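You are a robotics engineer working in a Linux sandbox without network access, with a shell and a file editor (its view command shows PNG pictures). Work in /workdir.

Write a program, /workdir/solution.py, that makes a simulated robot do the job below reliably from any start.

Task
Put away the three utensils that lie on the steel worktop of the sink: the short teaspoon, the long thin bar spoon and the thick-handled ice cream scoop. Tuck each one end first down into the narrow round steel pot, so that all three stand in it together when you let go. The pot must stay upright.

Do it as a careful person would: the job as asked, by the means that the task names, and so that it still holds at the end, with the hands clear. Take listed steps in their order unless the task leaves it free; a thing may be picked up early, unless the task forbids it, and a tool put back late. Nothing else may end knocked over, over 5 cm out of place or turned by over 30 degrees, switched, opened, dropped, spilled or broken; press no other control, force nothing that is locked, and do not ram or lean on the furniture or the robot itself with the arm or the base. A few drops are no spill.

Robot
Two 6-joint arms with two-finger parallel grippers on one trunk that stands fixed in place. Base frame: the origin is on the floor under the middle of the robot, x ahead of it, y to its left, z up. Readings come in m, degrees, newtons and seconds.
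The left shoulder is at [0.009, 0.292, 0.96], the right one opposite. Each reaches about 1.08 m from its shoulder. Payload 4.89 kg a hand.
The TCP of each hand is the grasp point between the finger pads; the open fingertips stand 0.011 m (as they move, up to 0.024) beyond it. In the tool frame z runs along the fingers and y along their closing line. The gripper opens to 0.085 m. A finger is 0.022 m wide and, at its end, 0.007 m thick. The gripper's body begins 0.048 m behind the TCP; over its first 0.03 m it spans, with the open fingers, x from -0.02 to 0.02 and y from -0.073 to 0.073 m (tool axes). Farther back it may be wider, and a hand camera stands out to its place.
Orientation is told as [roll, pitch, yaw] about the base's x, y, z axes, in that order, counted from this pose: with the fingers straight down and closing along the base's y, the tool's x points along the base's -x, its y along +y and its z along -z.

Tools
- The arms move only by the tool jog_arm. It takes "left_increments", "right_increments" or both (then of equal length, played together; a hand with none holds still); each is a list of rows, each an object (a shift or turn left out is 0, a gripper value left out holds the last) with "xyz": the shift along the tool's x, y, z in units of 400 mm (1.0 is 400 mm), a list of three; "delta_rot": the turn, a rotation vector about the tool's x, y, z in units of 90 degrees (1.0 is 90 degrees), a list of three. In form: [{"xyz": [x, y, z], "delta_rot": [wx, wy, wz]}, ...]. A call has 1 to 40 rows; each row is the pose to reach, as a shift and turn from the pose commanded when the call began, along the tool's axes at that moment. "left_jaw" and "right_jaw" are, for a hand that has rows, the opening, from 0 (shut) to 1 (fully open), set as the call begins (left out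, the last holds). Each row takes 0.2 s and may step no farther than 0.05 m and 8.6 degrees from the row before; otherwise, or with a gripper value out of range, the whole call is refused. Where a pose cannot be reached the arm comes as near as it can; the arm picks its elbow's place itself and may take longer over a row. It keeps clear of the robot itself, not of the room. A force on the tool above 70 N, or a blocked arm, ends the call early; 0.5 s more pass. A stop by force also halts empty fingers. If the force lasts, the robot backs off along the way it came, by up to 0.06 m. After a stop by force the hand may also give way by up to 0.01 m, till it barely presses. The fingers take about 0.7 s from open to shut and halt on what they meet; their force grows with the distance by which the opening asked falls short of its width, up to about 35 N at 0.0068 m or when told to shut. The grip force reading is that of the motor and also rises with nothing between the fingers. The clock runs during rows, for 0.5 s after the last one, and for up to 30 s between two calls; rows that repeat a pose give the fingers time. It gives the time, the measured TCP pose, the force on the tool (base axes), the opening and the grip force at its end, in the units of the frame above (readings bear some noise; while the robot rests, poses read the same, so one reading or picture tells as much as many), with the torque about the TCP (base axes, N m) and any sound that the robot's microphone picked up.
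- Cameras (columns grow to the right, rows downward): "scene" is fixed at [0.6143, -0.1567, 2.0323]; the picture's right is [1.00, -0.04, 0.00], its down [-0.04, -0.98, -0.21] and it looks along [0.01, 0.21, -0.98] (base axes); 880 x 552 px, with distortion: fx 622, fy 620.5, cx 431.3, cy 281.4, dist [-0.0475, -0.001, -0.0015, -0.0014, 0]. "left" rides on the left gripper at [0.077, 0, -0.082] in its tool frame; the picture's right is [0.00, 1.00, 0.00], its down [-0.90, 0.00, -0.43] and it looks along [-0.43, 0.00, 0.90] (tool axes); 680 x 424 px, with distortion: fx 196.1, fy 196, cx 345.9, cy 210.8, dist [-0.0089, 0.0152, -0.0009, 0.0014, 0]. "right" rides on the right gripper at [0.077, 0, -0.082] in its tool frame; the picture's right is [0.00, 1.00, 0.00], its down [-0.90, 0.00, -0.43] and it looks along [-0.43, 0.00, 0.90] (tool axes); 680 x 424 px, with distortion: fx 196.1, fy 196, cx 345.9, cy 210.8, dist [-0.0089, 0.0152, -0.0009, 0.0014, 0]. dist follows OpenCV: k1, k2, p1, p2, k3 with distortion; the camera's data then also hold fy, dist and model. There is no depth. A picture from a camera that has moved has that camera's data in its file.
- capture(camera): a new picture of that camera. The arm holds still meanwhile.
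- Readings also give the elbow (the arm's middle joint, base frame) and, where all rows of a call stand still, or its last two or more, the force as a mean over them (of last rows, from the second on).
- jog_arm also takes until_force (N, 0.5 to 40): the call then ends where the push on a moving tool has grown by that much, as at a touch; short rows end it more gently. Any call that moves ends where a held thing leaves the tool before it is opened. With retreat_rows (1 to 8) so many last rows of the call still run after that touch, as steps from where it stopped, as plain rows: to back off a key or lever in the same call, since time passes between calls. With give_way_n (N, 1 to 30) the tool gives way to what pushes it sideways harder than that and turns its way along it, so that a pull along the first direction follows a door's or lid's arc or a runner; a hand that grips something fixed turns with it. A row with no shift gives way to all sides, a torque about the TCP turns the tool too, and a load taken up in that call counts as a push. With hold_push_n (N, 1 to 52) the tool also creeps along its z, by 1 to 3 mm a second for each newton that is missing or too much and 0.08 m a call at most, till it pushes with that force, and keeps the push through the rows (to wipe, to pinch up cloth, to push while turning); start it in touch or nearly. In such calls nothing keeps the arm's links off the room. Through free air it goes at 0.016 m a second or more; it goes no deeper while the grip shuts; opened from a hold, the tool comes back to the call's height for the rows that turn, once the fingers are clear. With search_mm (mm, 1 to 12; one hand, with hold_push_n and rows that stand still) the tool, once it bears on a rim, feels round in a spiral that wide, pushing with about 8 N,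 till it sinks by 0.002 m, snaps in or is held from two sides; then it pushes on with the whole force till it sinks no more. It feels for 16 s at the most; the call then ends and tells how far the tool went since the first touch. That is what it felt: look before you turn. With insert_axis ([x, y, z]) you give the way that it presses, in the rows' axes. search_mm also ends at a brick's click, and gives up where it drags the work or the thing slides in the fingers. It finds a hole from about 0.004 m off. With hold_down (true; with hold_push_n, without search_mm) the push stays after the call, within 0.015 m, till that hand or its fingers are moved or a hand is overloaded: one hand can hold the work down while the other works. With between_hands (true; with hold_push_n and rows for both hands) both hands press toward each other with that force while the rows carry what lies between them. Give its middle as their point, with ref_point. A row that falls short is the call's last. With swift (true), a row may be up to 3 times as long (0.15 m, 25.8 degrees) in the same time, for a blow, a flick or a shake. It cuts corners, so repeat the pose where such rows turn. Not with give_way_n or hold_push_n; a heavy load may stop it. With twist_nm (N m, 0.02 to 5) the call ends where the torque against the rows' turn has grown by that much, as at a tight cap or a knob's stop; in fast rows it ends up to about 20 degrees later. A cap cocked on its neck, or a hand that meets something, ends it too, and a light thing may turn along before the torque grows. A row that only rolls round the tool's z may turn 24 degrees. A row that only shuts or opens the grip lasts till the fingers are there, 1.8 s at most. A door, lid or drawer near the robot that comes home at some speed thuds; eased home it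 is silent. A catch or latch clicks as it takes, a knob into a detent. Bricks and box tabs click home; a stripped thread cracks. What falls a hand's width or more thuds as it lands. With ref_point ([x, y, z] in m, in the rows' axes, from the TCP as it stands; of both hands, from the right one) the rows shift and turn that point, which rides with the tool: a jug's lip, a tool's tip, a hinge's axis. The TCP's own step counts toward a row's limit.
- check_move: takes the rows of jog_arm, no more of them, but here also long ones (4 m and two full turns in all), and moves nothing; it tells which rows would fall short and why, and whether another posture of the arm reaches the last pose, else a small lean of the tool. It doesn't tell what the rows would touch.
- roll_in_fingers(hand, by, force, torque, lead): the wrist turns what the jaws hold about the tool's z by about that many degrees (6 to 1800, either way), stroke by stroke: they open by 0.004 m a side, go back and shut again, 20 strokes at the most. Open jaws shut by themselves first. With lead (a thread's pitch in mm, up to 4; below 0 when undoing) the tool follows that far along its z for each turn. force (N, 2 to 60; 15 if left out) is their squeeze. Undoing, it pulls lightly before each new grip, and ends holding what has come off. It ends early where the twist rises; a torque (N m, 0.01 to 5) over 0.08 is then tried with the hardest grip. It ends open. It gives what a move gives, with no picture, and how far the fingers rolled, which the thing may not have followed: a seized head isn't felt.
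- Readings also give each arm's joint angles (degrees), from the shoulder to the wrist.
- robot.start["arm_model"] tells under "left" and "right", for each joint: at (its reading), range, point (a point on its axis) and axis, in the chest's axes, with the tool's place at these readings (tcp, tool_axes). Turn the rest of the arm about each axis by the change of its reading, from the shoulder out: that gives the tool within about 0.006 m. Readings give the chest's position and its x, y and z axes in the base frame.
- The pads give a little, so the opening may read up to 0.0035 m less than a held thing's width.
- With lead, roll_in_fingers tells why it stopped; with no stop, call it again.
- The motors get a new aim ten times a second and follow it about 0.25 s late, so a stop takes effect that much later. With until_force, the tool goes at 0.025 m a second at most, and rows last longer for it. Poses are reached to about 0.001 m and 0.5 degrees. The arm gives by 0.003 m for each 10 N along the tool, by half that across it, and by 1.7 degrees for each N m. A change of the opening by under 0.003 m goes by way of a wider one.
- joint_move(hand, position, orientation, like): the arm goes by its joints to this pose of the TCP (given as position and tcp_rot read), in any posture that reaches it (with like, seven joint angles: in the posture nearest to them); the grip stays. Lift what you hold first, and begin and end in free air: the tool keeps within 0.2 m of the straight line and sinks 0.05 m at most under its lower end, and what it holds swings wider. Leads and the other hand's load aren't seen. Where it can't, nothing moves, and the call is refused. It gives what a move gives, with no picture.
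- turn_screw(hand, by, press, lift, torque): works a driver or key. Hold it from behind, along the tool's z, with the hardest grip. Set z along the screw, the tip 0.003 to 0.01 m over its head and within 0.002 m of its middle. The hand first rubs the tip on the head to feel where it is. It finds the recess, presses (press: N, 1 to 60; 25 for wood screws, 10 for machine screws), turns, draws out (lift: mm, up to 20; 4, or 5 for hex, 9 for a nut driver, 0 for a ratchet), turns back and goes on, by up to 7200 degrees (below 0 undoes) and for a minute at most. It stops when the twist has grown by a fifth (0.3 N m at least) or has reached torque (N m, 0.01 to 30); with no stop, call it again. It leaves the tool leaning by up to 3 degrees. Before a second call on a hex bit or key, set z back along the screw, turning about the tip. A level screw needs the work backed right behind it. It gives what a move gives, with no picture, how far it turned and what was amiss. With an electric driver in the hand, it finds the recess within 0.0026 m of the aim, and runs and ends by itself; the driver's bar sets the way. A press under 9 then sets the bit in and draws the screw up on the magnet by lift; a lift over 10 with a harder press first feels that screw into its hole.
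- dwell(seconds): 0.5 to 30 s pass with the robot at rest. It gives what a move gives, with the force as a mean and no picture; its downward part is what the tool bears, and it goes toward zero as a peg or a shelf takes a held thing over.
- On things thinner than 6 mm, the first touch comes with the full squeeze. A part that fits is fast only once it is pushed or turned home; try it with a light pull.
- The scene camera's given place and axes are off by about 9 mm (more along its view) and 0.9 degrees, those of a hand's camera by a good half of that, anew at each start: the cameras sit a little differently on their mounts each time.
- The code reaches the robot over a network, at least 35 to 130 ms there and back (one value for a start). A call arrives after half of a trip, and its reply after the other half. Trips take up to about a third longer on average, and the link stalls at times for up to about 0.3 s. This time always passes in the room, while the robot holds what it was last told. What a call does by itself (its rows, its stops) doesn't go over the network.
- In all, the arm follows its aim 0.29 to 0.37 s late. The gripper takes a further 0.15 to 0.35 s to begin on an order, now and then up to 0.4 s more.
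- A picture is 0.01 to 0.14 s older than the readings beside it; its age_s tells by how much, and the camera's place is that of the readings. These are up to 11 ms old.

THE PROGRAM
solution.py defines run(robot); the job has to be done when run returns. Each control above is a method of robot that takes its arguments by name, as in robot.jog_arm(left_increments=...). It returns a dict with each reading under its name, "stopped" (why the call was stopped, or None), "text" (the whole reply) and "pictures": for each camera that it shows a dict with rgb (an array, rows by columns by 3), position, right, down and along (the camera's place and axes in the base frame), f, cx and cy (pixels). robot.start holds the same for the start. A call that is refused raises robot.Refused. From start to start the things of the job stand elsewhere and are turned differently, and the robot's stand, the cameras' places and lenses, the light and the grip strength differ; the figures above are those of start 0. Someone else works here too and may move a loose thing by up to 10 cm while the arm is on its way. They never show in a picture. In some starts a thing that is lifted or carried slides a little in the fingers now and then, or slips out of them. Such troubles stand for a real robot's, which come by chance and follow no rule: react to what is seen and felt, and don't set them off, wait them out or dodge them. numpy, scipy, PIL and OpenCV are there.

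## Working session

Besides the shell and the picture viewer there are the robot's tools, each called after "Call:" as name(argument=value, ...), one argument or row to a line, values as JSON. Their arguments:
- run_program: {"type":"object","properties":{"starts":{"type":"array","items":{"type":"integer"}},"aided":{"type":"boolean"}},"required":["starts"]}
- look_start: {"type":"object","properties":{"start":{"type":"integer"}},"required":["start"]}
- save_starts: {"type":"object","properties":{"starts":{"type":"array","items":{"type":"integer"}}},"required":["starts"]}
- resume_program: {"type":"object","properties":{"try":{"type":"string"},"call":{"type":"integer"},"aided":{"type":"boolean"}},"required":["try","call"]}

Start 0 reads:
time: 0.0
left_position: [0.3543, 0.1583, 1.2962]
left_tcp_rot: [0.0, 0.0, 0.0]
left_force: [-0.1, -0.2, 0.3]
left_wrist_torque: [0.0, -0.01, -0.02]
left_finger_gap: 0.0852
left_grasp_force: 0.0
left_joint angles: [21.8, -11.8, 0.0, 77.3, 65.6, 90.0, 21.7]
left_elbow: [-0.0227, 0.4448, 1.376]
right_position: [0.4942, -0.2635, 1.2437]
right_tcp_rot: [0.0, 0.0, 0.0]
right_force: [0.6, -0.2, 0.0]
right_wrist_torque: [0.0, 0.01, 0.06]
right_finger_gap: 0.0851
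right_grasp_force: 0.1
right_joint angles: [2.9, -4.9, 0.0, 79.8, 74.9, 90.0, 2.9]
right_elbow: [0.0242, -0.4129, 1.3839]
chest position: [0.0, 0.0, 0.9601]
chest axes: [[1.0, -0.0002, 0.0], [0.0002, 1.0, 0.0], [0.0, 0.0, 1.0]]
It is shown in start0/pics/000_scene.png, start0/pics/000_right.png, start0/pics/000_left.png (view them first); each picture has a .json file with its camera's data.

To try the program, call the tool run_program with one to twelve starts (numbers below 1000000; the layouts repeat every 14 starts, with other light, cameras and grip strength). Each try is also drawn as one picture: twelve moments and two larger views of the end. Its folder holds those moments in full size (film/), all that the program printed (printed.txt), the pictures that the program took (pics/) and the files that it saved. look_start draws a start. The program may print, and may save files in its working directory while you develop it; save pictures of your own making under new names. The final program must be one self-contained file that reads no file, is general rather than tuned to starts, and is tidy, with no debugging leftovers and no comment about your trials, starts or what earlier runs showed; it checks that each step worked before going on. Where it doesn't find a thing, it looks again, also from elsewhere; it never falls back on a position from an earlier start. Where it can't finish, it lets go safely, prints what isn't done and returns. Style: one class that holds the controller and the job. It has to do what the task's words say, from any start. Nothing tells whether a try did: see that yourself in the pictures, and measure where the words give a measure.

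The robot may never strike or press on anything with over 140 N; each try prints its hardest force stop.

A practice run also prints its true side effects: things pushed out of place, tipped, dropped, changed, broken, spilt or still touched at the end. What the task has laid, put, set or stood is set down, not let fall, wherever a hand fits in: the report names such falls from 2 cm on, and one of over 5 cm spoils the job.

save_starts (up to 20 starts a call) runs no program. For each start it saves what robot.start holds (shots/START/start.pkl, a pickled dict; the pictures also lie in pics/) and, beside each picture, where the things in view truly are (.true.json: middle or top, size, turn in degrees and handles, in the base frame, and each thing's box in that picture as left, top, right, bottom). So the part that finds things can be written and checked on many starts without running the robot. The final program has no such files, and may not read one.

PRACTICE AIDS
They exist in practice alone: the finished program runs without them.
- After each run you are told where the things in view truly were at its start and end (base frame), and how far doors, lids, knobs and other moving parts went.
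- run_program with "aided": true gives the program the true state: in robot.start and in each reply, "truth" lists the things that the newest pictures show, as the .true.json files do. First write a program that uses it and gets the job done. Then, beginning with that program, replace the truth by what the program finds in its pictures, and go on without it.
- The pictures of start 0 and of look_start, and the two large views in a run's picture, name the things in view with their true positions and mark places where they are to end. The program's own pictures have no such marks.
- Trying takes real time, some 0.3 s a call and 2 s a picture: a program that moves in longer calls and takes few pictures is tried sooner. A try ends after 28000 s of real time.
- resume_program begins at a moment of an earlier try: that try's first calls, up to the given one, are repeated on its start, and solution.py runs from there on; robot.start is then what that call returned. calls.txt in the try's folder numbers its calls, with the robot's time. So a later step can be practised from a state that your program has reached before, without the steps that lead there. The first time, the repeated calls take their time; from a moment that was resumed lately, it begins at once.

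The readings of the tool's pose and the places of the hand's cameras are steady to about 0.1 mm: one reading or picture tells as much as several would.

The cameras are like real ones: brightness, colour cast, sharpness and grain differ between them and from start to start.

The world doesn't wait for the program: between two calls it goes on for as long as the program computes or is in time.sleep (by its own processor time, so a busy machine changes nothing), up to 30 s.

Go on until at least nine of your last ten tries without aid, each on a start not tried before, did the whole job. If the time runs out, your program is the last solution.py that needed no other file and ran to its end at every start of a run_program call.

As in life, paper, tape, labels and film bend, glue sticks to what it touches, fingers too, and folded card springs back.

```bash
cd /workdir; ls -laR . | head -50; cat start0/pics/*.json; nproc; free -g; python3 -V; pip list 2>/dev/null
```

```text
.:
total 16
drwxr-xr-x  4 agent agent 4096 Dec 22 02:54 .
drwxr-xr-x 22 root  root  4096 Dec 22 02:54 ..
drwxr-xr-x  2 agent agent 4096 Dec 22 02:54 pics
drwxr-xr-x  3 agent agent 4096 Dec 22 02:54 start0

./pics:
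total 8
drwxr-xr-x 2 agent agent 4096 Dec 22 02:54 .
drwxr-xr-x 4 agent agent 4096 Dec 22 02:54 ..

./start0:
total 12
drwxr-xr-x 3 agent agent 4096 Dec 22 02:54 .
drwxr-xr-x 4 agent agent 4096 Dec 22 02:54 ..
drwxr-xr-x 2 agent agent 4096 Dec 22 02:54 pics

./start0/pics:
total 1180
drwxr-xr-x 2 agent agent   4096 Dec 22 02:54 .
drwxr-xr-x 3 agent agent   4096 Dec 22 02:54 ..
-rw-r--r-- 1 agent agent    275 Jan  1  1970 000_left.json
-rw-r--r-- 1 agent agent 315748 Jan  1  1970 000_left.png
-rw-r--r-- 1 agent agent    276 Jan  1  1970 000_right.json
-rw-r--r-- 1 agent agent 319498 Jan  1  1970 000_right.png
-rw-r--r-- 1 agent agent    279 Jan  1  1970 000_scene.json
-rw-r--r-- 1 agent agent 540769 Jan  1  1970 000_scene.png
{"position": [0.2774, 0.1583, 1.3775], "right": [0.0002, 1.0, -0.0007], "down": [0.9031, 0.0001, 0.4295], "along": [0.4295, -0.0008, -0.9031], "f": 196.1, "cx": 345.9, "cy": 210.8, "fy": 196.0, "dist": [-0.0089, 0.0152, -0.0009, 0.0014, 0], "model": "radial", "age_s": 0.104}{"position": [0.4173, -0.2631, 1.3247], "right": [0.0001, 1.0, -0.0007], "down": [0.9031, 0.0003, 0.4294], "along": [0.4294, -0.0007, -0.9031], "f": 196.1, "cx": 345.9, "cy": 210.8, "fy": 196.0, "dist": [-0.0089, 0.0152, -0.0009, 0.0014, 0], "model": "radial", "age_s": 0.099}{"position": [0.6143, -0.1567, 2.0323], "right": [0.9992, -0.0405, 0.0], "down": [-0.0396, -0.9773, -0.2079], "along": [0.0084, 0.2078, -0.9781], "f": 622.0, "cx": 431.3, "cy": 281.4, "fy": 620.5, "dist": [-0.0475, -0.001, -0.0015, -0.0014, 0], "model": "radial", "age_s": 0.095}2
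               total        used        free      shared  buff/cache   available
Mem:               3           0           3           0           0           3
Swap:              0           0           0
Python 3.13.15
```

View /workdir/start0/pics/000_scene.png

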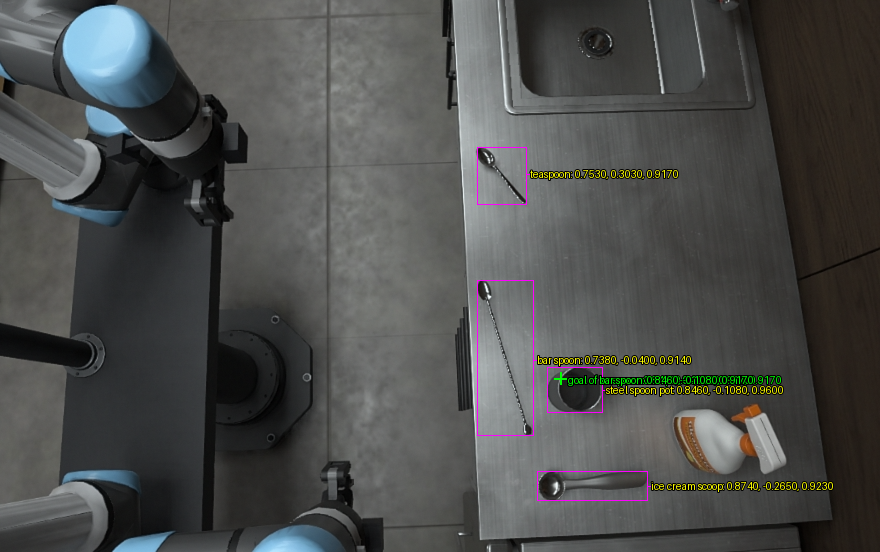

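View /workdir/start0/pics/000_right.png

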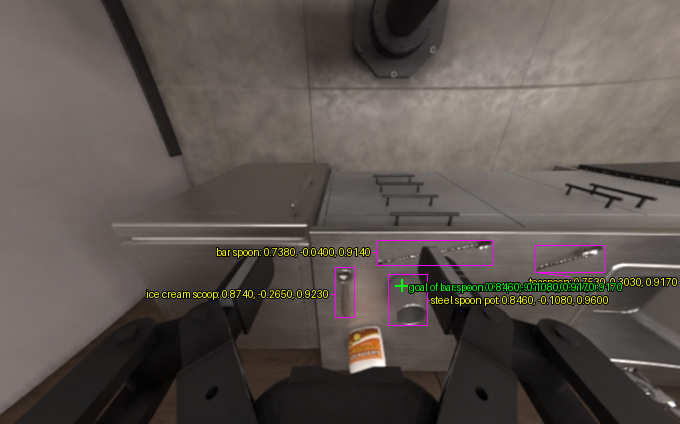

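View /workdir/start0/pics/000_left.png

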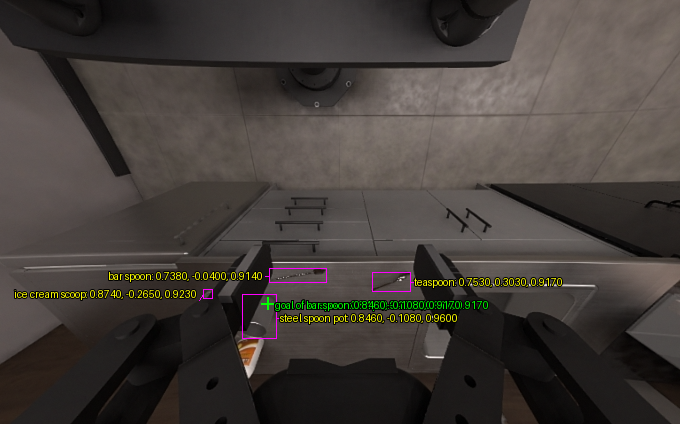

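Call:
save_starts(
  starts=[0,1,2,3,4,5,6,7,8,9,10,11,12,13,14,15,16,17,18,19],
)

```text
shots/0: start.pkl, pics/000_scene.true.json, pics/000_right.true.json, pics/000_left.true.json
shots/1: start.pkl, pics/000_scene.true.json, pics/000_right.true.json, pics/000_left.true.json
shots/2: start.pkl, pics/000_scene.true.json, pics/000_right.true.json, pics/000_left.true.json
shots/3: start.pkl, pics/000_scene.true.json, pics/000_right.true.json, pics/000_left.true.json
shots/4: start.pkl, pics/000_scene.true.json, pics/000_right.true.json, pics/000_left.true.json
shots/5: start.pkl, pics/000_scene.true.json, pics/000_right.true.json, pics/000_left.true.json
shots/6: start.pkl, pics/000_scene.true.json, pics/000_right.true.json, pics/000_left.true.json
shots/7: start.pkl, pics/000_scene.true.json, pics/000_right.true.json, pics/000_left.true.json
shots/8: start.pkl, pics/000_scene.true.json, pics/000_right.true.json, pics/000_left.true.json
shots/9: start.pkl, pics/000_scene.true.json, pics/000_right.true.json, pics/000_left.true.json
shots/10: start.pkl, pics/000_scene.true.json, pics/000_right.true.json, pics/000_left.true.json
shots/11: start.pkl, pics/000_scene.true.json, pics/000_right.true.json, pics/000_left.true.json
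shots/12: start.pkl, pics/000_scene.true.json, pics/000_right.true.json, pics/000_left.true.json
shots/13: start.pkl, pics/000_scene.true.json, pics/000_right.true.json, pics/000_left.true.json
shots/14: start.pkl, pics/000_scene.true.json, pics/000_right.true.json, pics/000_left.true.json
shots/15: start.pkl, pics/000_scene.true.json, pics/000_right.true.json, pics/000_left.true.json
shots/16: start.pkl, pics/000_scene.true.json, pics/000_right.true.json, pics/000_left.true.json
shots/17: start.pkl, pics/000_scene.true.json, pics/000_right.true.json, pics/000_left.true.json
shots/18: start.pkl, pics/000_scene.true.json, pics/000_right.true.json, pics/000_left.true.json
shots/19: start.pkl, pics/000_scene.true.json, pics/000_right.true.json, pics/000_left.true.json
```

```bash
cd /workdir; ls -R shots | head -40; cat shots/0/*.true.json shots/0/pics/*.true.json; python3 -c "
import cv2, numpy, scipy, PIL; print(cv2.__version__, numpy.__version__, scipy.__version__, PIL.__version__)"; python3 -c "import matplotlib" ; python3 -c "import torch"; python3 -c "import sklearn"; python3 -c "import skimage"; which gcc g++ cc
```

```text
shots:
0
1
10
11
12
13
14
15
16
17
18
19
2
3
4
5
6
7
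8
9

shots/0:
pics
start.pkl

shots/0/pics:
000_left.json
000_left.png
000_left.true.json
000_right.json
000_right.png
000_right.true.json
000_scene.json
000_scene.png
000_scene.true.json

shots/1:
pics
start.pkl
{"time_s": 0.0, "things": [{"name": "ice cream scoop", "centre": [0.874, -0.265, 0.923], "size": [0.19, 0.048, 0.026], "yaw": -179.0, "tilt": 0, "foot_top_z": [0.91, 0.936], "handles": [[0.917, -0.264, 0.923]], "box": [203, 289, 212, 298]}, {"name": "steel spoon pot", "centre": [0.846, -0.108, 0.96], "size": [0.072, 0.072, 0.1], "yaw": -103.0, "tilt": 0, "foot_top_z": [0.91, 1.01], "box": [242, 294, 276, 338]}, {"name": "teaspoon", "centre": [0.753, 0.303, 0.917], "size": [0.14, 0.029, 0.014], "yaw": 127.0, "tilt": 0, "foot_top_z": [0.91, 0.924], "handles": [[0.765, 0.287, 0.917]], "box": [372, 272, 410, 291]}, {"name": "bar spoon", "centre": [0.738, -0.04, 0.914], "size": [0.29, 0.024, 0.007], "yaw": 104.0, "tilt": 0, "foot_top_z": [0.91, 0.917], "handles": [[0.749, -0.082, 0.913]], "box": [269, 268, 326, 282]}]}{"time_s": 0.0, "things": [{"name": "ice cream scoop", "centre": [0.874, -0.265, 0.923], "size": [0.19, 0.048, 0.026], "yaw": -179.0, "tilt": 0, "foot_top_z": [0.91, 0.936], "handles": [[0.917, -0.264, 0.923]], "box": [335, 267, 354, 317]}, {"name": "steel spoon pot", "centre": [0.846, -0.108, 0.96], "size": [0.072, 0.072, 0.1], "yaw": -103.0, "tilt": 0, "foot_top_z": [0.91, 1.01], "box": [388, 274, 427, 325]}, {"name": "teaspoon", "centre": [0.753, 0.303, 0.917], "size": [0.14, 0.029, 0.014], "yaw": 127.0, "tilt": 0, "foot_top_z": [0.91, 0.924], "handles": [[0.765, 0.287, 0.917]], "box": [535, 245, 604, 272]}, {"name": "bar spoon", "centre": [0.738, -0.04, 0.914], "size": [0.29, 0.024, 0.007], "yaw": 104.0, "tilt": 0, "foot_top_z": [0.91, 0.917], "handles":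 [[0.749, -0.082, 0.913]], "box": [377, 240, 492, 265]}]}{"time_s": 0.0, "things": [{"name": "ice cream scoop", "centre": [0.874, -0.265, 0.923], "size": [0.19, 0.048, 0.026], "yaw": -179.0, "tilt": 0, "foot_top_z": [0.91, 0.936], "handles": [[0.917, -0.264, 0.923]], "box": [537, 471, 647, 500]}, {"name": "steel spoon pot", "centre": [0.846, -0.108, 0.96], "size": [0.072, 0.072, 0.1], "yaw": -103.0, "tilt": 0, "foot_top_z": [0.91, 1.01], "box": [547, 367, 602, 412]}, {"name": "teaspoon", "centre": [0.753, 0.303, 0.917], "size": [0.14, 0.029, 0.014], "yaw": 127.0, "tilt": 0, "foot_top_z": [0.91, 0.924], "handles": [[0.765, 0.287, 0.917]], "box": [477, 147, 526, 204]}, {"name": "bar spoon", "centre": [0.738, -0.04, 0.914], "size": [0.29, 0.024, 0.007], "yaw": 104.0, "tilt": 0, "foot_top_z": [0.91, 0.917], "handles": [[0.749, -0.082, 0.913]], "box": [477, 280, 533, 435]}]}4.12.0 2.3.5 1.16.1 12.3.0
cat: 'shots/0/*.true.json': No such file or directory
Traceback (most recent call last):
  File "<string>", line 1, in <module>
    import matplotlib
ModuleNotFoundError: No module named 'matplotlib'
Traceback (most recent call last):
  File "<string>", line 1, in <module>
    import torch
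ModuleNotFoundError: No module named 'torch'
Traceback (most recent call last):
  File "<string>", line 1, in <module>
    import sklearn
ModuleNotFoundError: No module named 'sklearn'
Traceback (most recent call last):
  File "<string>", line 1, in <module>
    import skimage
ModuleNotFoundError: No module named 'skimage'
which: no gcc in (/usr/local/sbin:/usr/local/bin:/usr/sbin:/usr/bin:/sbin:/bin)
which: no g++ in (/usr/local/sbin:/usr/local/bin:/usr/sbin:/usr/bin:/sbin:/bin)
which: no cc in (/usr/local/sbin:/usr/local/bin:/usr/sbin:/usr/bin:/sbin:/bin)
```

```bash
cd /workdir; cat > lst.py <<'E'
import json,pickle,sys,numpy as np
for s in range(20):
    d=pickle.load(open(f'shots/{s}/start.pkl','rb'))
    t=json.load(open(f'shots/{s}/pics/000_scene.true.json'))
    c=json.load(open(f'shots/{s}/pics/000_scene.json'))
    print(s,c['position'],c['along'],c['f'],d['left_position'],d['right_position'],d['chest position'] if 'chest position' in d else '')
    for th in t['things']: print('   ',th['name'],th['centre'],th['size'],th['yaw'],th.get('handles'),th['foot_top_z'])
d=pickle.load(open(f'shots/0/start.pkl','rb'))
for k,v in d.items():
    if k=='pictures':
        for kk,vv in v.items(): print(kk,{a:(b if a!='rgb' else b.shape) for a,b in vv.items()})
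    else: print(k,repr(v))
E
python3 lst.py
python3 -c "
import cv2,numpy as np
for k in range(4):
    ims=[cv2.imread(f'shots/{s}/pics/000_scene.png') for s in range(4*k,4*k+4)]
    cv2.imwrite(f'm{k}.png',np.vstack([np.hstack(ims[:2]),np.hstack(ims[2:])]))
"
```

```text
0 [0.6143, -0.1567, 2.0323] [0.0084, 0.2078, -0.9781] 622.0 [0.3543, 0.1583, 1.2962] [0.4942, -0.2635, 1.2437] [0.0, 0.0, 0.9601]
    ice cream scoop [0.874, -0.265, 0.923] [0.19, 0.048, 0.026] -179.0 [[0.917, -0.264, 0.923]] [0.91, 0.936]
    steel spoon pot [0.846, -0.108, 0.96] [0.072, 0.072, 0.1] -103.0 None [0.91, 1.01]
    teaspoon [0.753, 0.303, 0.917] [0.14, 0.029, 0.014] 127.0 [[0.765, 0.287, 0.917]] [0.91, 0.924]
    bar spoon [0.738, -0.04, 0.914] [0.29, 0.024, 0.007] 104.0 [[0.749, -0.082, 0.913]] [0.91, 0.917]
1 [0.7572, 0.1903, 1.9941] [-0.1268, -0.0486, -0.9907] 481.0 [0.4327, 0.3566, 1.2566] [0.3752, -0.0992, 1.2695] [0.0, -0.0, 0.96]
    ice cream scoop [0.875, -0.051, 0.923] [0.19, 0.048, 0.026] 151.0 [[0.912, -0.072, 0.923]] [0.91, 0.936]
    steel spoon pot [0.931, 0.297, 0.96] [0.072, 0.072, 0.1] 30.0 None [0.91, 1.01]
    teaspoon [0.712, 0.367, 0.917] [0.14, 0.029, 0.014] 149.0 [[0.729, 0.357, 0.917]] [0.91, 0.924]
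    bar spoon [0.652, 0.129, 0.914] [0.29, 0.024, 0.007] -84.0 [[0.647, 0.172, 0.913]] [0.91, 0.917]
2 [0.6866, 0.1253, 2.0114] [-0.0108, -0.1425, -0.9897] 593.3 [0.4421, 0.1714, 1.2493] [0.3707, -0.1134, 1.2682] [0.0, 0.0, 0.96]
    ice cream scoop [0.819, -0.25, 0.923] [0.19, 0.048, 0.026] -110.0 [[0.833, -0.21, 0.923]] [0.91, 0.936]
    steel spoon pot [0.841, 0.101, 0.96] [0.072, 0.072, 0.1] 139.0 None [0.91, 1.01]
    teaspoon [0.771, 0.261, 0.917] [0.14, 0.029, 0.014] 67.0 [[0.763, 0.243, 0.917]] [0.91, 0.924]
    bar spoon [0.68, -0.004, 0.914] [0.29, 0.024, 0.007] -67.0 [[0.663, 0.036, 0.913]] [0.91, 0.918]
3 [0.8107, 0.227, 1.947] [-0.2209, -0.1931, -0.956] 476.6 [0.3522, 0.163, 1.2979] [0.4347, -0.1894, 1.2631] [-0.0001, -0.0, 0.96]
    ice cream scoop [0.771, -0.209, 0.923] [0.19, 0.048, 0.026] 118.0 [[0.791, -0.247, 0.923]] [0.91, 0.936]
    steel spoon pot [0.684, 0.081, 0.96] [0.072, 0.072, 0.1] 58.0 None [0.91, 1.01]
    teaspoon [0.958, 0.178, 0.917] [0.14, 0.029, 0.014] 22.0 [[0.94, 0.17, 0.917]] [0.91, 0.924]
    bar spoon [0.634, -0.153, 0.914] [0.29, 0.024, 0.007] 98.0 [[0.64, -0.196, 0.913]] [0.91, 0.917]
4 [0.8746, 0.1031, 1.9634] [-0.2841, -0.1132, -0.9521] 645.0 [0.3455, 0.1766, 1.3279] [0.446, -0.1607, 1.2462] [-0.0002, -0.0, 0.9601]
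    ice cream scoop [0.728, -0.235, 0.923] [0.19, 0.048, 0.026] -45.0 [[0.698, -0.205, 0.923]] [0.91, 0.936]
    steel spoon pot [0.897, -0.011, 0.96] [0.072, 0.072, 0.1] -174.0 None [0.91, 1.01]
    teaspoon [0.85, 0.172, 0.917] [0.14, 0.029, 0.014] 107.0 [[0.856, 0.153, 0.917]] [0.91, 0.924]
    bar spoon [0.717, 0.244, 0.914] [0.29, 0.024, 0.007] 65.0 [[0.699, 0.204, 0.913]] [0.91, 0.917]
5 [0.7683, 0.187, 1.9254] [-0.2417, -0.1769, -0.9541] 621.8 [0.3488, 0.1703, 1.318] [0.3706, -0.1143, 1.2483] [0.0, 0.0, 0.96]
    ice cream scoop [0.731, -0.155, 0.923] [0.19, 0.048, 0.026] -91.0 [[0.732, -0.113, 0.923]] [0.91, 0.936]
    steel spoon pot [0.792, 0.165, 0.96] [0.072, 0.072, 0.1] 55.0 None [0.91, 1.01]
    teaspoon [0.669, 0.309, 0.917] [0.14, 0.029, 0.014] -23.0 [[0.651, 0.316, 0.917]] [0.91, 0.924]
    bar spoon [0.657, 0.039, 0.914] [0.29, 0.024, 0.007] 86.0 [[0.654, -0.004, 0.913]] [0.91, 0.917]
6 [0.8768, 0.4154, 1.9124] [-0.3103, -0.2881, -0.9059] 536.8 [0.4533, 0.3297, 1.2822] [0.3811, -0.0729, 1.2593] [-0.0001, 0.0001, 0.9601]
    ice cream scoop [0.749, 0.113, 0.923] [0.19, 0.048, 0.026] -71.0 [[0.735, 0.153, 0.923]] [0.91, 0.936]
    steel spoon pot [0.873, 0.16, 0.96] [0.072, 0.072, 0.1] -165.0 None [0.91, 1.01]
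    teaspoon [0.701, 0.362, 0.917] [0.14, 0.029, 0.014] 140.0 [[0.716, 0.349, 0.917]] [0.91, 0.924]
    bar spoon [0.832, 0.241, 0.914] [0.29, 0.024, 0.007] 179.0 [[0.876, 0.24, 0.913]] [0.91, 0.917]
7 [0.7129, 0.4009, 1.9183] [-0.0019, -0.2739, -0.9617] 583.5 [0.4177, 0.374, 1.2906] [0.3846, -0.0507, 1.2276] [0.0001, 0.0, 0.9601]
    ice cream scoop [0.683, -0.052, 0.923] [0.19, 0.048, 0.026] 122.0 [[0.705, -0.089, 0.923]] [0.91, 0.936]
    steel spoon pot [0.95, 0.299, 0.96] [0.072, 0.072, 0.1] -138.0 None [0.91, 1.01]
    teaspoon [0.747, 0.419, 0.917] [0.14, 0.029, 0.014] 39.0 [[0.732, 0.407, 0.917]] [0.91, 0.924]
    bar spoon [0.682, 0.195, 0.914] [0.29, 0.024, 0.007] 64.0 [[0.663, 0.156, 0.913]] [0.908, 0.92]
8 [0.7039, 0.0709, 1.9908] [-0.0666, 0.0385, -0.997] 582.5 [0.4746, 0.298, 1.2613] [0.3755, -0.0979, 1.2341] [-0.0002, -0.0001, 0.9599]
    ice cream scoop [0.879, -0.032, 0.923] [0.19, 0.048, 0.026] -73.0 [[0.867, 0.009, 0.923]] [0.91, 0.936]
    steel spoon pot [0.764, 0.268, 0.96] [0.072, 0.072, 0.1] -144.0 None [0.91, 1.01]
    teaspoon [0.916, 0.379, 0.918] [0.14, 0.029, 0.014] -124.0 [[0.927, 0.395, 0.919]] [0.906, 0.931]
    bar spoon [0.668, 0.123, 0.914] [0.29, 0.024, 0.007] -87.0 [[0.665, 0.166, 0.913]] [0.91, 0.917]
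9 [0.8073, 0.1156, 1.931] [-0.2571, -0.0189, -0.9662] 600.9 [0.3942, 0.2641, 1.2805] [0.3746, -0.1015, 1.2719] [-0.0001, 0.0001, 0.9599]
    ice cream scoop [0.848, -0.02, 0.923] [0.19, 0.048, 0.026] 111.0 [[0.863, -0.06, 0.923]] [0.91, 0.936]
    steel spoon pot [0.816, 0.158, 0.96] [0.072, 0.072, 0.1] -79.0 None [0.91, 1.01]
    teaspoon [0.687, 0.334, 0.917] [0.14, 0.029, 0.014] -14.0 [[0.668, 0.338, 0.917]] [0.91, 0.924]
    bar spoon [0.71, -0.05, 0.914] [0.29, 0.024, 0.007] -95.0 [[0.714, -0.007, 0.913]] [0.91, 0.917]
10 [0.8837, 0.18, 1.9574] [-0.2575, -0.1425, -0.9557] 624.6 [0.3532, 0.1609, 1.3046] [0.4559, -0.1316, 1.2014] [-0.0001, 0.0, 0.9601]
    ice cream scoop [0.959, -0.034, 0.923] [0.19, 0.048, 0.026] 6.0 [[0.917, -0.038, 0.923]] [0.91, 0.936]
    steel spoon pot [0.906, 0.069, 0.96] [0.072, 0.072, 0.1] 3.0 None [0.91, 1.01]
    teaspoon [0.817, 0.196, 0.917] [0.14, 0.029, 0.014] -81.0 [[0.814, 0.215, 0.917]] [0.91, 0.924]
    bar spoon [0.724, 0.0, 0.914] [0.29, 0.024, 0.007] -87.0 [[0.722, 0.043, 0.913]] [0.91, 0.917]
11 [0.7244, 0.1668, 1.9434] [-0.042, -0.1697, -0.9846] 660.8 [0.3527, 0.1617, 1.3202] [0.3711, -0.1121, 1.2487] [-0.0, 0.0001, 0.9601]
    ice cream scoop [0.808, -0.11, 0.923] [0.19, 0.048, 0.026] -109.0 [[0.822, -0.07, 0.923]] [0.91, 0.936]
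    steel spoon pot [0.921, 0.066, 0.96] [0.072, 0.072, 0.1] 23.0 None [0.91, 1.01]
    teaspoon [0.936, 0.199, 0.917] [0.14, 0.029, 0.014] -119.0 [[0.945, 0.216, 0.917]] [0.91, 0.924]
    bar spoon [0.658, 0.028, 0.914] [0.29, 0.024, 0.007] 94.0 [[0.661, -0.015, 0.913]] [0.91, 0.917]
12 [0.6021, 0.0628, 2.0265] [-0.0163, -0.0338, -0.9993] 649.1 [0.4144, 0.2309, 1.2846] [0.3542, -0.1583, 1.3145] [0.0001, 0.0001, 0.9602]
    ice cream scoop [0.792, -0.261, 0.923] [0.19, 0.048, 0.026] -121.0 [[0.814, -0.225, 0.923]] [0.91, 0.936]
    steel spoon pot [0.667, 0.118, 0.96] [0.072, 0.072, 0.1] -27.0 None [0.91, 1.01]
    teaspoon [0.717, 0.282, 0.917] [0.14, 0.029, 0.014] 155.0 [[0.735, 0.274, 0.917]] [0.91, 0.924]
    bar spoon [0.664, -0.14, 0.914] [0.29, 0.024, 0.007] 89.0 [[0.663, -0.183, 0.913]] [0.91, 0.917]
13 [0.7706, 0.2014, 1.965] [-0.1157, -0.0236, -0.993] 461.1 [0.4418, 0.3449, 1.2757] [0.3806, -0.0759, 1.2809] [-0.0001, 0.0, 0.9599]
    ice cream scoop [0.875, 0.022, 0.923] [0.19, 0.048, 0.026] -32.0 [[0.839, 0.044, 0.923]] [0.91, 0.936]
    steel spoon pot [0.995, 0.19, 0.96] [0.072, 0.072, 0.1] -114.0 None [0.91, 1.01]
    teaspoon [0.661, 0.256, 0.917] [0.14, 0.029, 0.014] 63.0 [[0.652, 0.238, 0.917]] [0.91, 0.924]
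    bar spoon [0.697, 0.025, 0.914] [0.29, 0.024, 0.007] 78.0 [[0.688, -0.018, 0.913]] [0.91, 0.917]
14 [0.8741, -0.1536, 2.1527] [-0.2147, -0.0039, -0.9767] 610.3 [0.429, 0.2021, 1.259] [0.3561, -0.6301, 1.2989] [-0.0, -0.0001, 0.9598]
    ice cream scoop [0.874, -0.265, 0.923] [0.19, 0.048, 0.026] -179.0 [[0.917, -0.264, 0.923]] [0.91, 0.936]
    steel spoon pot [0.846, -0.108, 0.96] [0.072, 0.072, 0.1] -103.0 None [0.91, 1.01]
    teaspoon [0.753, 0.303, 0.917] [0.14, 0.029, 0.014] 127.0 [[0.765, 0.287, 0.917]] [0.91, 0.924]
    bar spoon [0.738, -0.04, 0.914] [0.29, 0.024, 0.007] 104.0 [[0.749, -0.082, 0.913]] [0.91, 0.917]
15 [0.9185, 0.1857, 1.9655] [-0.2709, -0.0597, -0.9607] 575.9 [0.3942, 0.2636, 1.2985] [0.4612, -0.1102, 1.2013] [0.0001, 0.0001, 0.9601]
    ice cream scoop [0.875, -0.051, 0.923] [0.19, 0.048, 0.026] 151.0 [[0.912, -0.072, 0.923]] [0.91, 0.936]
    steel spoon pot [0.931, 0.297, 0.96] [0.072, 0.072, 0.1] 30.0 None [0.91, 1.01]
    teaspoon [0.712, 0.367, 0.917] [0.14, 0.029, 0.014] 149.0 [[0.729, 0.357, 0.917]] [0.91, 0.924]
    bar spoon [0.652, 0.129, 0.914] [0.29, 0.024, 0.007] -84.0 [[0.647, 0.172, 0.913]] [0.91, 0.917]
16 [0.7035, 0.163, 2.0057] [-0.0414, -0.1986, -0.9792] 557.4 [0.4923, 0.2678, 1.2512] [0.362, -0.1391, 1.296] [-0.0, 0.0001, 0.9601]
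    ice cream scoop [0.819, -0.25, 0.923] [0.19, 0.048, 0.026] -110.0 [[0.833, -0.21, 0.923]] [0.91, 0.936]
    steel spoon pot [0.841, 0.101, 0.96] [0.072, 0.072, 0.1] 139.0 None [0.91, 1.01]
    teaspoon [0.771, 0.261, 0.917] [0.14, 0.029, 0.014] 67.0 [[0.763, 0.243, 0.917]] [0.91, 0.924]
    bar spoon [0.68, -0.004, 0.914] [0.29, 0.024, 0.007] -67.0 [[0.663, 0.036, 0.913]] [0.91, 0.918]
17 [0.9357, -0.0314, 1.9612] [-0.3116, 0.0451, -0.9491] 519.4 [0.3601, 0.1445, 1.2793] [0.363, -0.1366, 1.3047] [-0.0001, 0.0, 0.9601]
    ice cream scoop [0.771, -0.209, 0.923] [0.19, 0.048, 0.026] 118.0 [[0.791, -0.247, 0.923]] [0.91, 0.936]
    steel spoon pot [0.684, 0.081, 0.96] [0.072, 0.072, 0.1] 58.0 None [0.91, 1.01]
    teaspoon [0.958, 0.178, 0.917] [0.14, 0.029, 0.014] 22.0 [[0.94, 0.17, 0.917]] [0.91, 0.924]
    bar spoon [0.634, -0.153, 0.914] [0.29, 0.024, 0.007] 98.0 [[0.64, -0.196, 0.913]] [0.91, 0.917]
18 [0.8254, 0.2388, 1.9522] [-0.2319, -0.2244, -0.9465] 632.7 [0.3529, 0.1617, 1.3028] [0.4437, -0.1682, 1.2235] [-0.0001, -0.0001, 0.9601]
    ice cream scoop [0.728, -0.235, 0.923] [0.19, 0.048, 0.026] -45.0 [[0.698, -0.205, 0.923]] [0.91, 0.936]
    steel spoon pot [0.897, -0.011, 0.96] [0.072, 0.072, 0.1] -173.0 None [0.91, 1.01]
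    teaspoon [0.85, 0.172, 0.917] [0.14, 0.029, 0.014] 107.0 [[0.856, 0.153, 0.917]] [0.91, 0.924]
    bar spoon [0.717, 0.244, 0.914] [0.29, 0.024, 0.007] 65.0 [[0.699, 0.205, 0.913]] [0.91, 0.917]
19 [0.5792, -0.2557, 1.8962] [-0.0064, 0.3435, -0.9391] 586.6 [0.3526, 0.162, 1.2972] [0.3763, -0.095, 1.2848] [-0.0001, 0.0001, 0.9599]
    ice cream scoop [0.731, -0.155, 0.923] [0.19, 0.048, 0.026] -91.0 [[0.732, -0.113, 0.923]] [0.91, 0.936]
    steel spoon pot [0.792, 0.165, 0.96] [0.072, 0.072, 0.1] 55.0 None [0.91, 1.01]
    teaspoon [0.669, 0.309, 0.917] [0.14, 0.029, 0.014] -23.0 [[0.651, 0.316, 0.917]] [0.91, 0.924]
    bar spoon [0.657, 0.039, 0.914] [0.29, 0.024, 0.007] 86.0 [[0.654, -0.004, 0.913]] [0.91, 0.917]
stopped None
text 'time: 0.0\nleft_position: [0.3543, 0.1583, 1.2962]\nleft_tcp_rot: [0.0, 0.0, 0.0]\nleft_force: [-0.1, -0.2, 0.3]\nleft_wrist_torque: [0.0, -0.01, -0.02]\nleft_finger_gap: 0.0852\nleft_grasp_force: 0.0\nleft_joint angles: [21.8, -11.8, 0.0, 77.3, 65.6, 90.0, 21.7]\nleft_elbow: [-0.0227, 0.4448, 1.376]\nright_position: [0.4942, -0.2635, 1.2437]\nright_tcp_rot: [0.0, 0.0, 0.0]\nright_force: [0.6, -0.2, 0.0]\nright_wrist_torque: [0.0, 0.01, 0.06]\nright_finger_gap: 0.0851\nright_grasp_force: 0.1\nright_joint angles: [2.9, -4.9, 0.0, 79.8, 74.9, 90.0, 2.9]\nright_elbow: [0.0242, -0.4129, 1.3839]\nchest position: [0.0, 0.0, 0.9601]\nchest axes: [[1.0, -0.0002, 0.0], [0.0002, 1.0, 0.0], [0.0, 0.0, 1.0]]'
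time 0.0
left_position [0.3543, 0.1583, 1.2962]
left_tcp_rot [0.0, 0.0, 0.0]
left_force [-0.1, -0.2, 0.3]
left_wrist_torque [0.0, -0.01, -0.02]
left_finger_gap 0.0852
left_grasp_force 0.0
left_joint angles [21.8, -11.8, 0.0, 77.3, 65.6, 90.0, 21.7]
left_elbow [-0.0227, 0.4448, 1.376]
right_position [0.4942, -0.2635, 1.2437]
right_tcp_rot [0.0, 0.0, 0.0]
right_force [0.6, -0.2, 0.0]
right_wrist_torque [0.0, 0.01, 0.06]
right_finger_gap 0.0851
right_grasp_force 0.1
right_joint angles [2.9, -4.9, 0.0, 79.8, 74.9, 90.0, 2.9]
right_elbow [0.0242, -0.4129, 1.3839]
chest position [0.0, 0.0, 0.9601]
chest axes [[1.0, -0.0002, 0.0], [0.0002, 1.0, 0.0], [0.0, 0.0, 1.0]]
scene {'position': array([ 0.6143, -0.1567,  2.0323]), 'right': array([ 0.9992, -0.0405,  0.    ]), 'down': array([-0.0396, -0.9773, -0.2079]), 'along': array([ 0.0084,  0.2078, -0.9781]), 'f': 622.0, 'cx': 431.3, 'cy': 281.4, 'fy': 620.5, 'dist': array([-0.0475, -0.001 , -0.0015, -0.0014,  0.    ]), 'model': 'radial', 'age_s': 0.095, 'rgb': (552, 880, 3)}
right {'position': array([ 0.4173, -0.2631,  1.3247]), 'right': array([ 1.e-04,  1.e+00, -7.e-04]), 'down': array([9.031e-01, 3.000e-04, 4.294e-01]), 'along': array([ 4.294e-01, -7.000e-04, -9.031e-01]), 'f': 196.1, 'cx': 345.9, 'cy': 210.8, 'fy': 196.0, 'dist': array([-0.0089,  0.0152, -0.0009,  0.0014,  0.    ]), 'model': 'radial', 'age_s': 0.099, 'rgb': (424, 680, 3)}
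left {'position': array([0.2774, 0.1583, 1.3775]), 'right': array([ 2.e-04,  1.e+00, -7.e-04]), 'down': array([9.031e-01, 1.000e-04, 4.295e-01]), 'along': array([ 4.295e-01, -8.000e-04, -9.031e-01]), 'f': 196.1, 'cx': 345.9, 'cy': 210.8, 'fy': 196.0, 'dist': array([-0.0089,  0.0152, -0.0009,  0.0014,  0.    ]), 'model': 'radial', 'age_s': 0.104, 'rgb': (424, 680, 3)}
arm_model {'left': {'at': [21.76, -11.76, 0.0, 77.35, 65.59, 90.0, 21.75], 'range': [[-170.0, 170.0], [-95.0, 112.0], [0.0, 0.0], [2.0, 164.0], [-66.0, 273.0], [-170.0, 170.0], [-175.0, 175.0]], 'point': [[0.06, 0.42, 0.0], [0.0088, 0.2918, 0.0], [0.0088, 0.2918, 0.0], [-0.023, 0.4456, 0.4161], [0.3085, 0.3133, 0.5781], [0.2614, 0.1953, 0.5781], [0.3543, 0.1582, 0.4781]], 'axis': [[0.0, 0.0, -1.0], [0.3708, 0.9287, 0.0], [0.0, 0.0, 0.0], [0.3708, 0.9287, 0.0], [-0.3708, -0.9287, 0.0], [0.9287, -0.3708, 0.0], [0.0, 0.0001, 1.0]], 'slides': [False, False, False, False, False, False, False], 'tcp': [0.3543, 0.1582, 0.336], 'tool_axes': [[-1.0, 0.0003, 0.0], [0.0003, 1.0, -0.0001], [0.0, -0.0001, -1.0]]}, 'right': {'at': [2.92, -4.94, 0.0, 79.82, 74.89, 90.0, 2.93], 'range': [[-170.0, 170.0], [-95.0, 112.0], [0.0, 0.0], [2.0, 164.0], [-66.0, 273.0], [-170.0, 170.0], [-175.0, 175.0]], 'point': [[0.06, -0.42, 0.0], [0.053, -0.2822, 0.0], [0.053, -0.2822, 0.0], [0.0231, -0.4149, 0.4234], [0.4011, -0.3956, 0.5257], [0.3946, -0.2687, 0.5257], [0.4945, -0.2636, 0.4257]], 'axis': [[0.0, 0.0, 1.0], [-0.051, 0.9987, 0.0], [0.0, 0.0, 0.0], [-0.051, 0.9987, 0.0], [0.051, -0.9987, 0.0], [-0.9987, -0.051, -0.0001], [0.0001, 0.0, -1.0]], 'slides': [False, False, False, False, False, False, False], 'tcp': [0.4945, -0.2636, 0.2836], 'tool_axes': [[-1.0, 0.0001, -0.0001], [0.0001, 1.0, 0.0], [0.0001, 0.0, -1.0]]}}
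```

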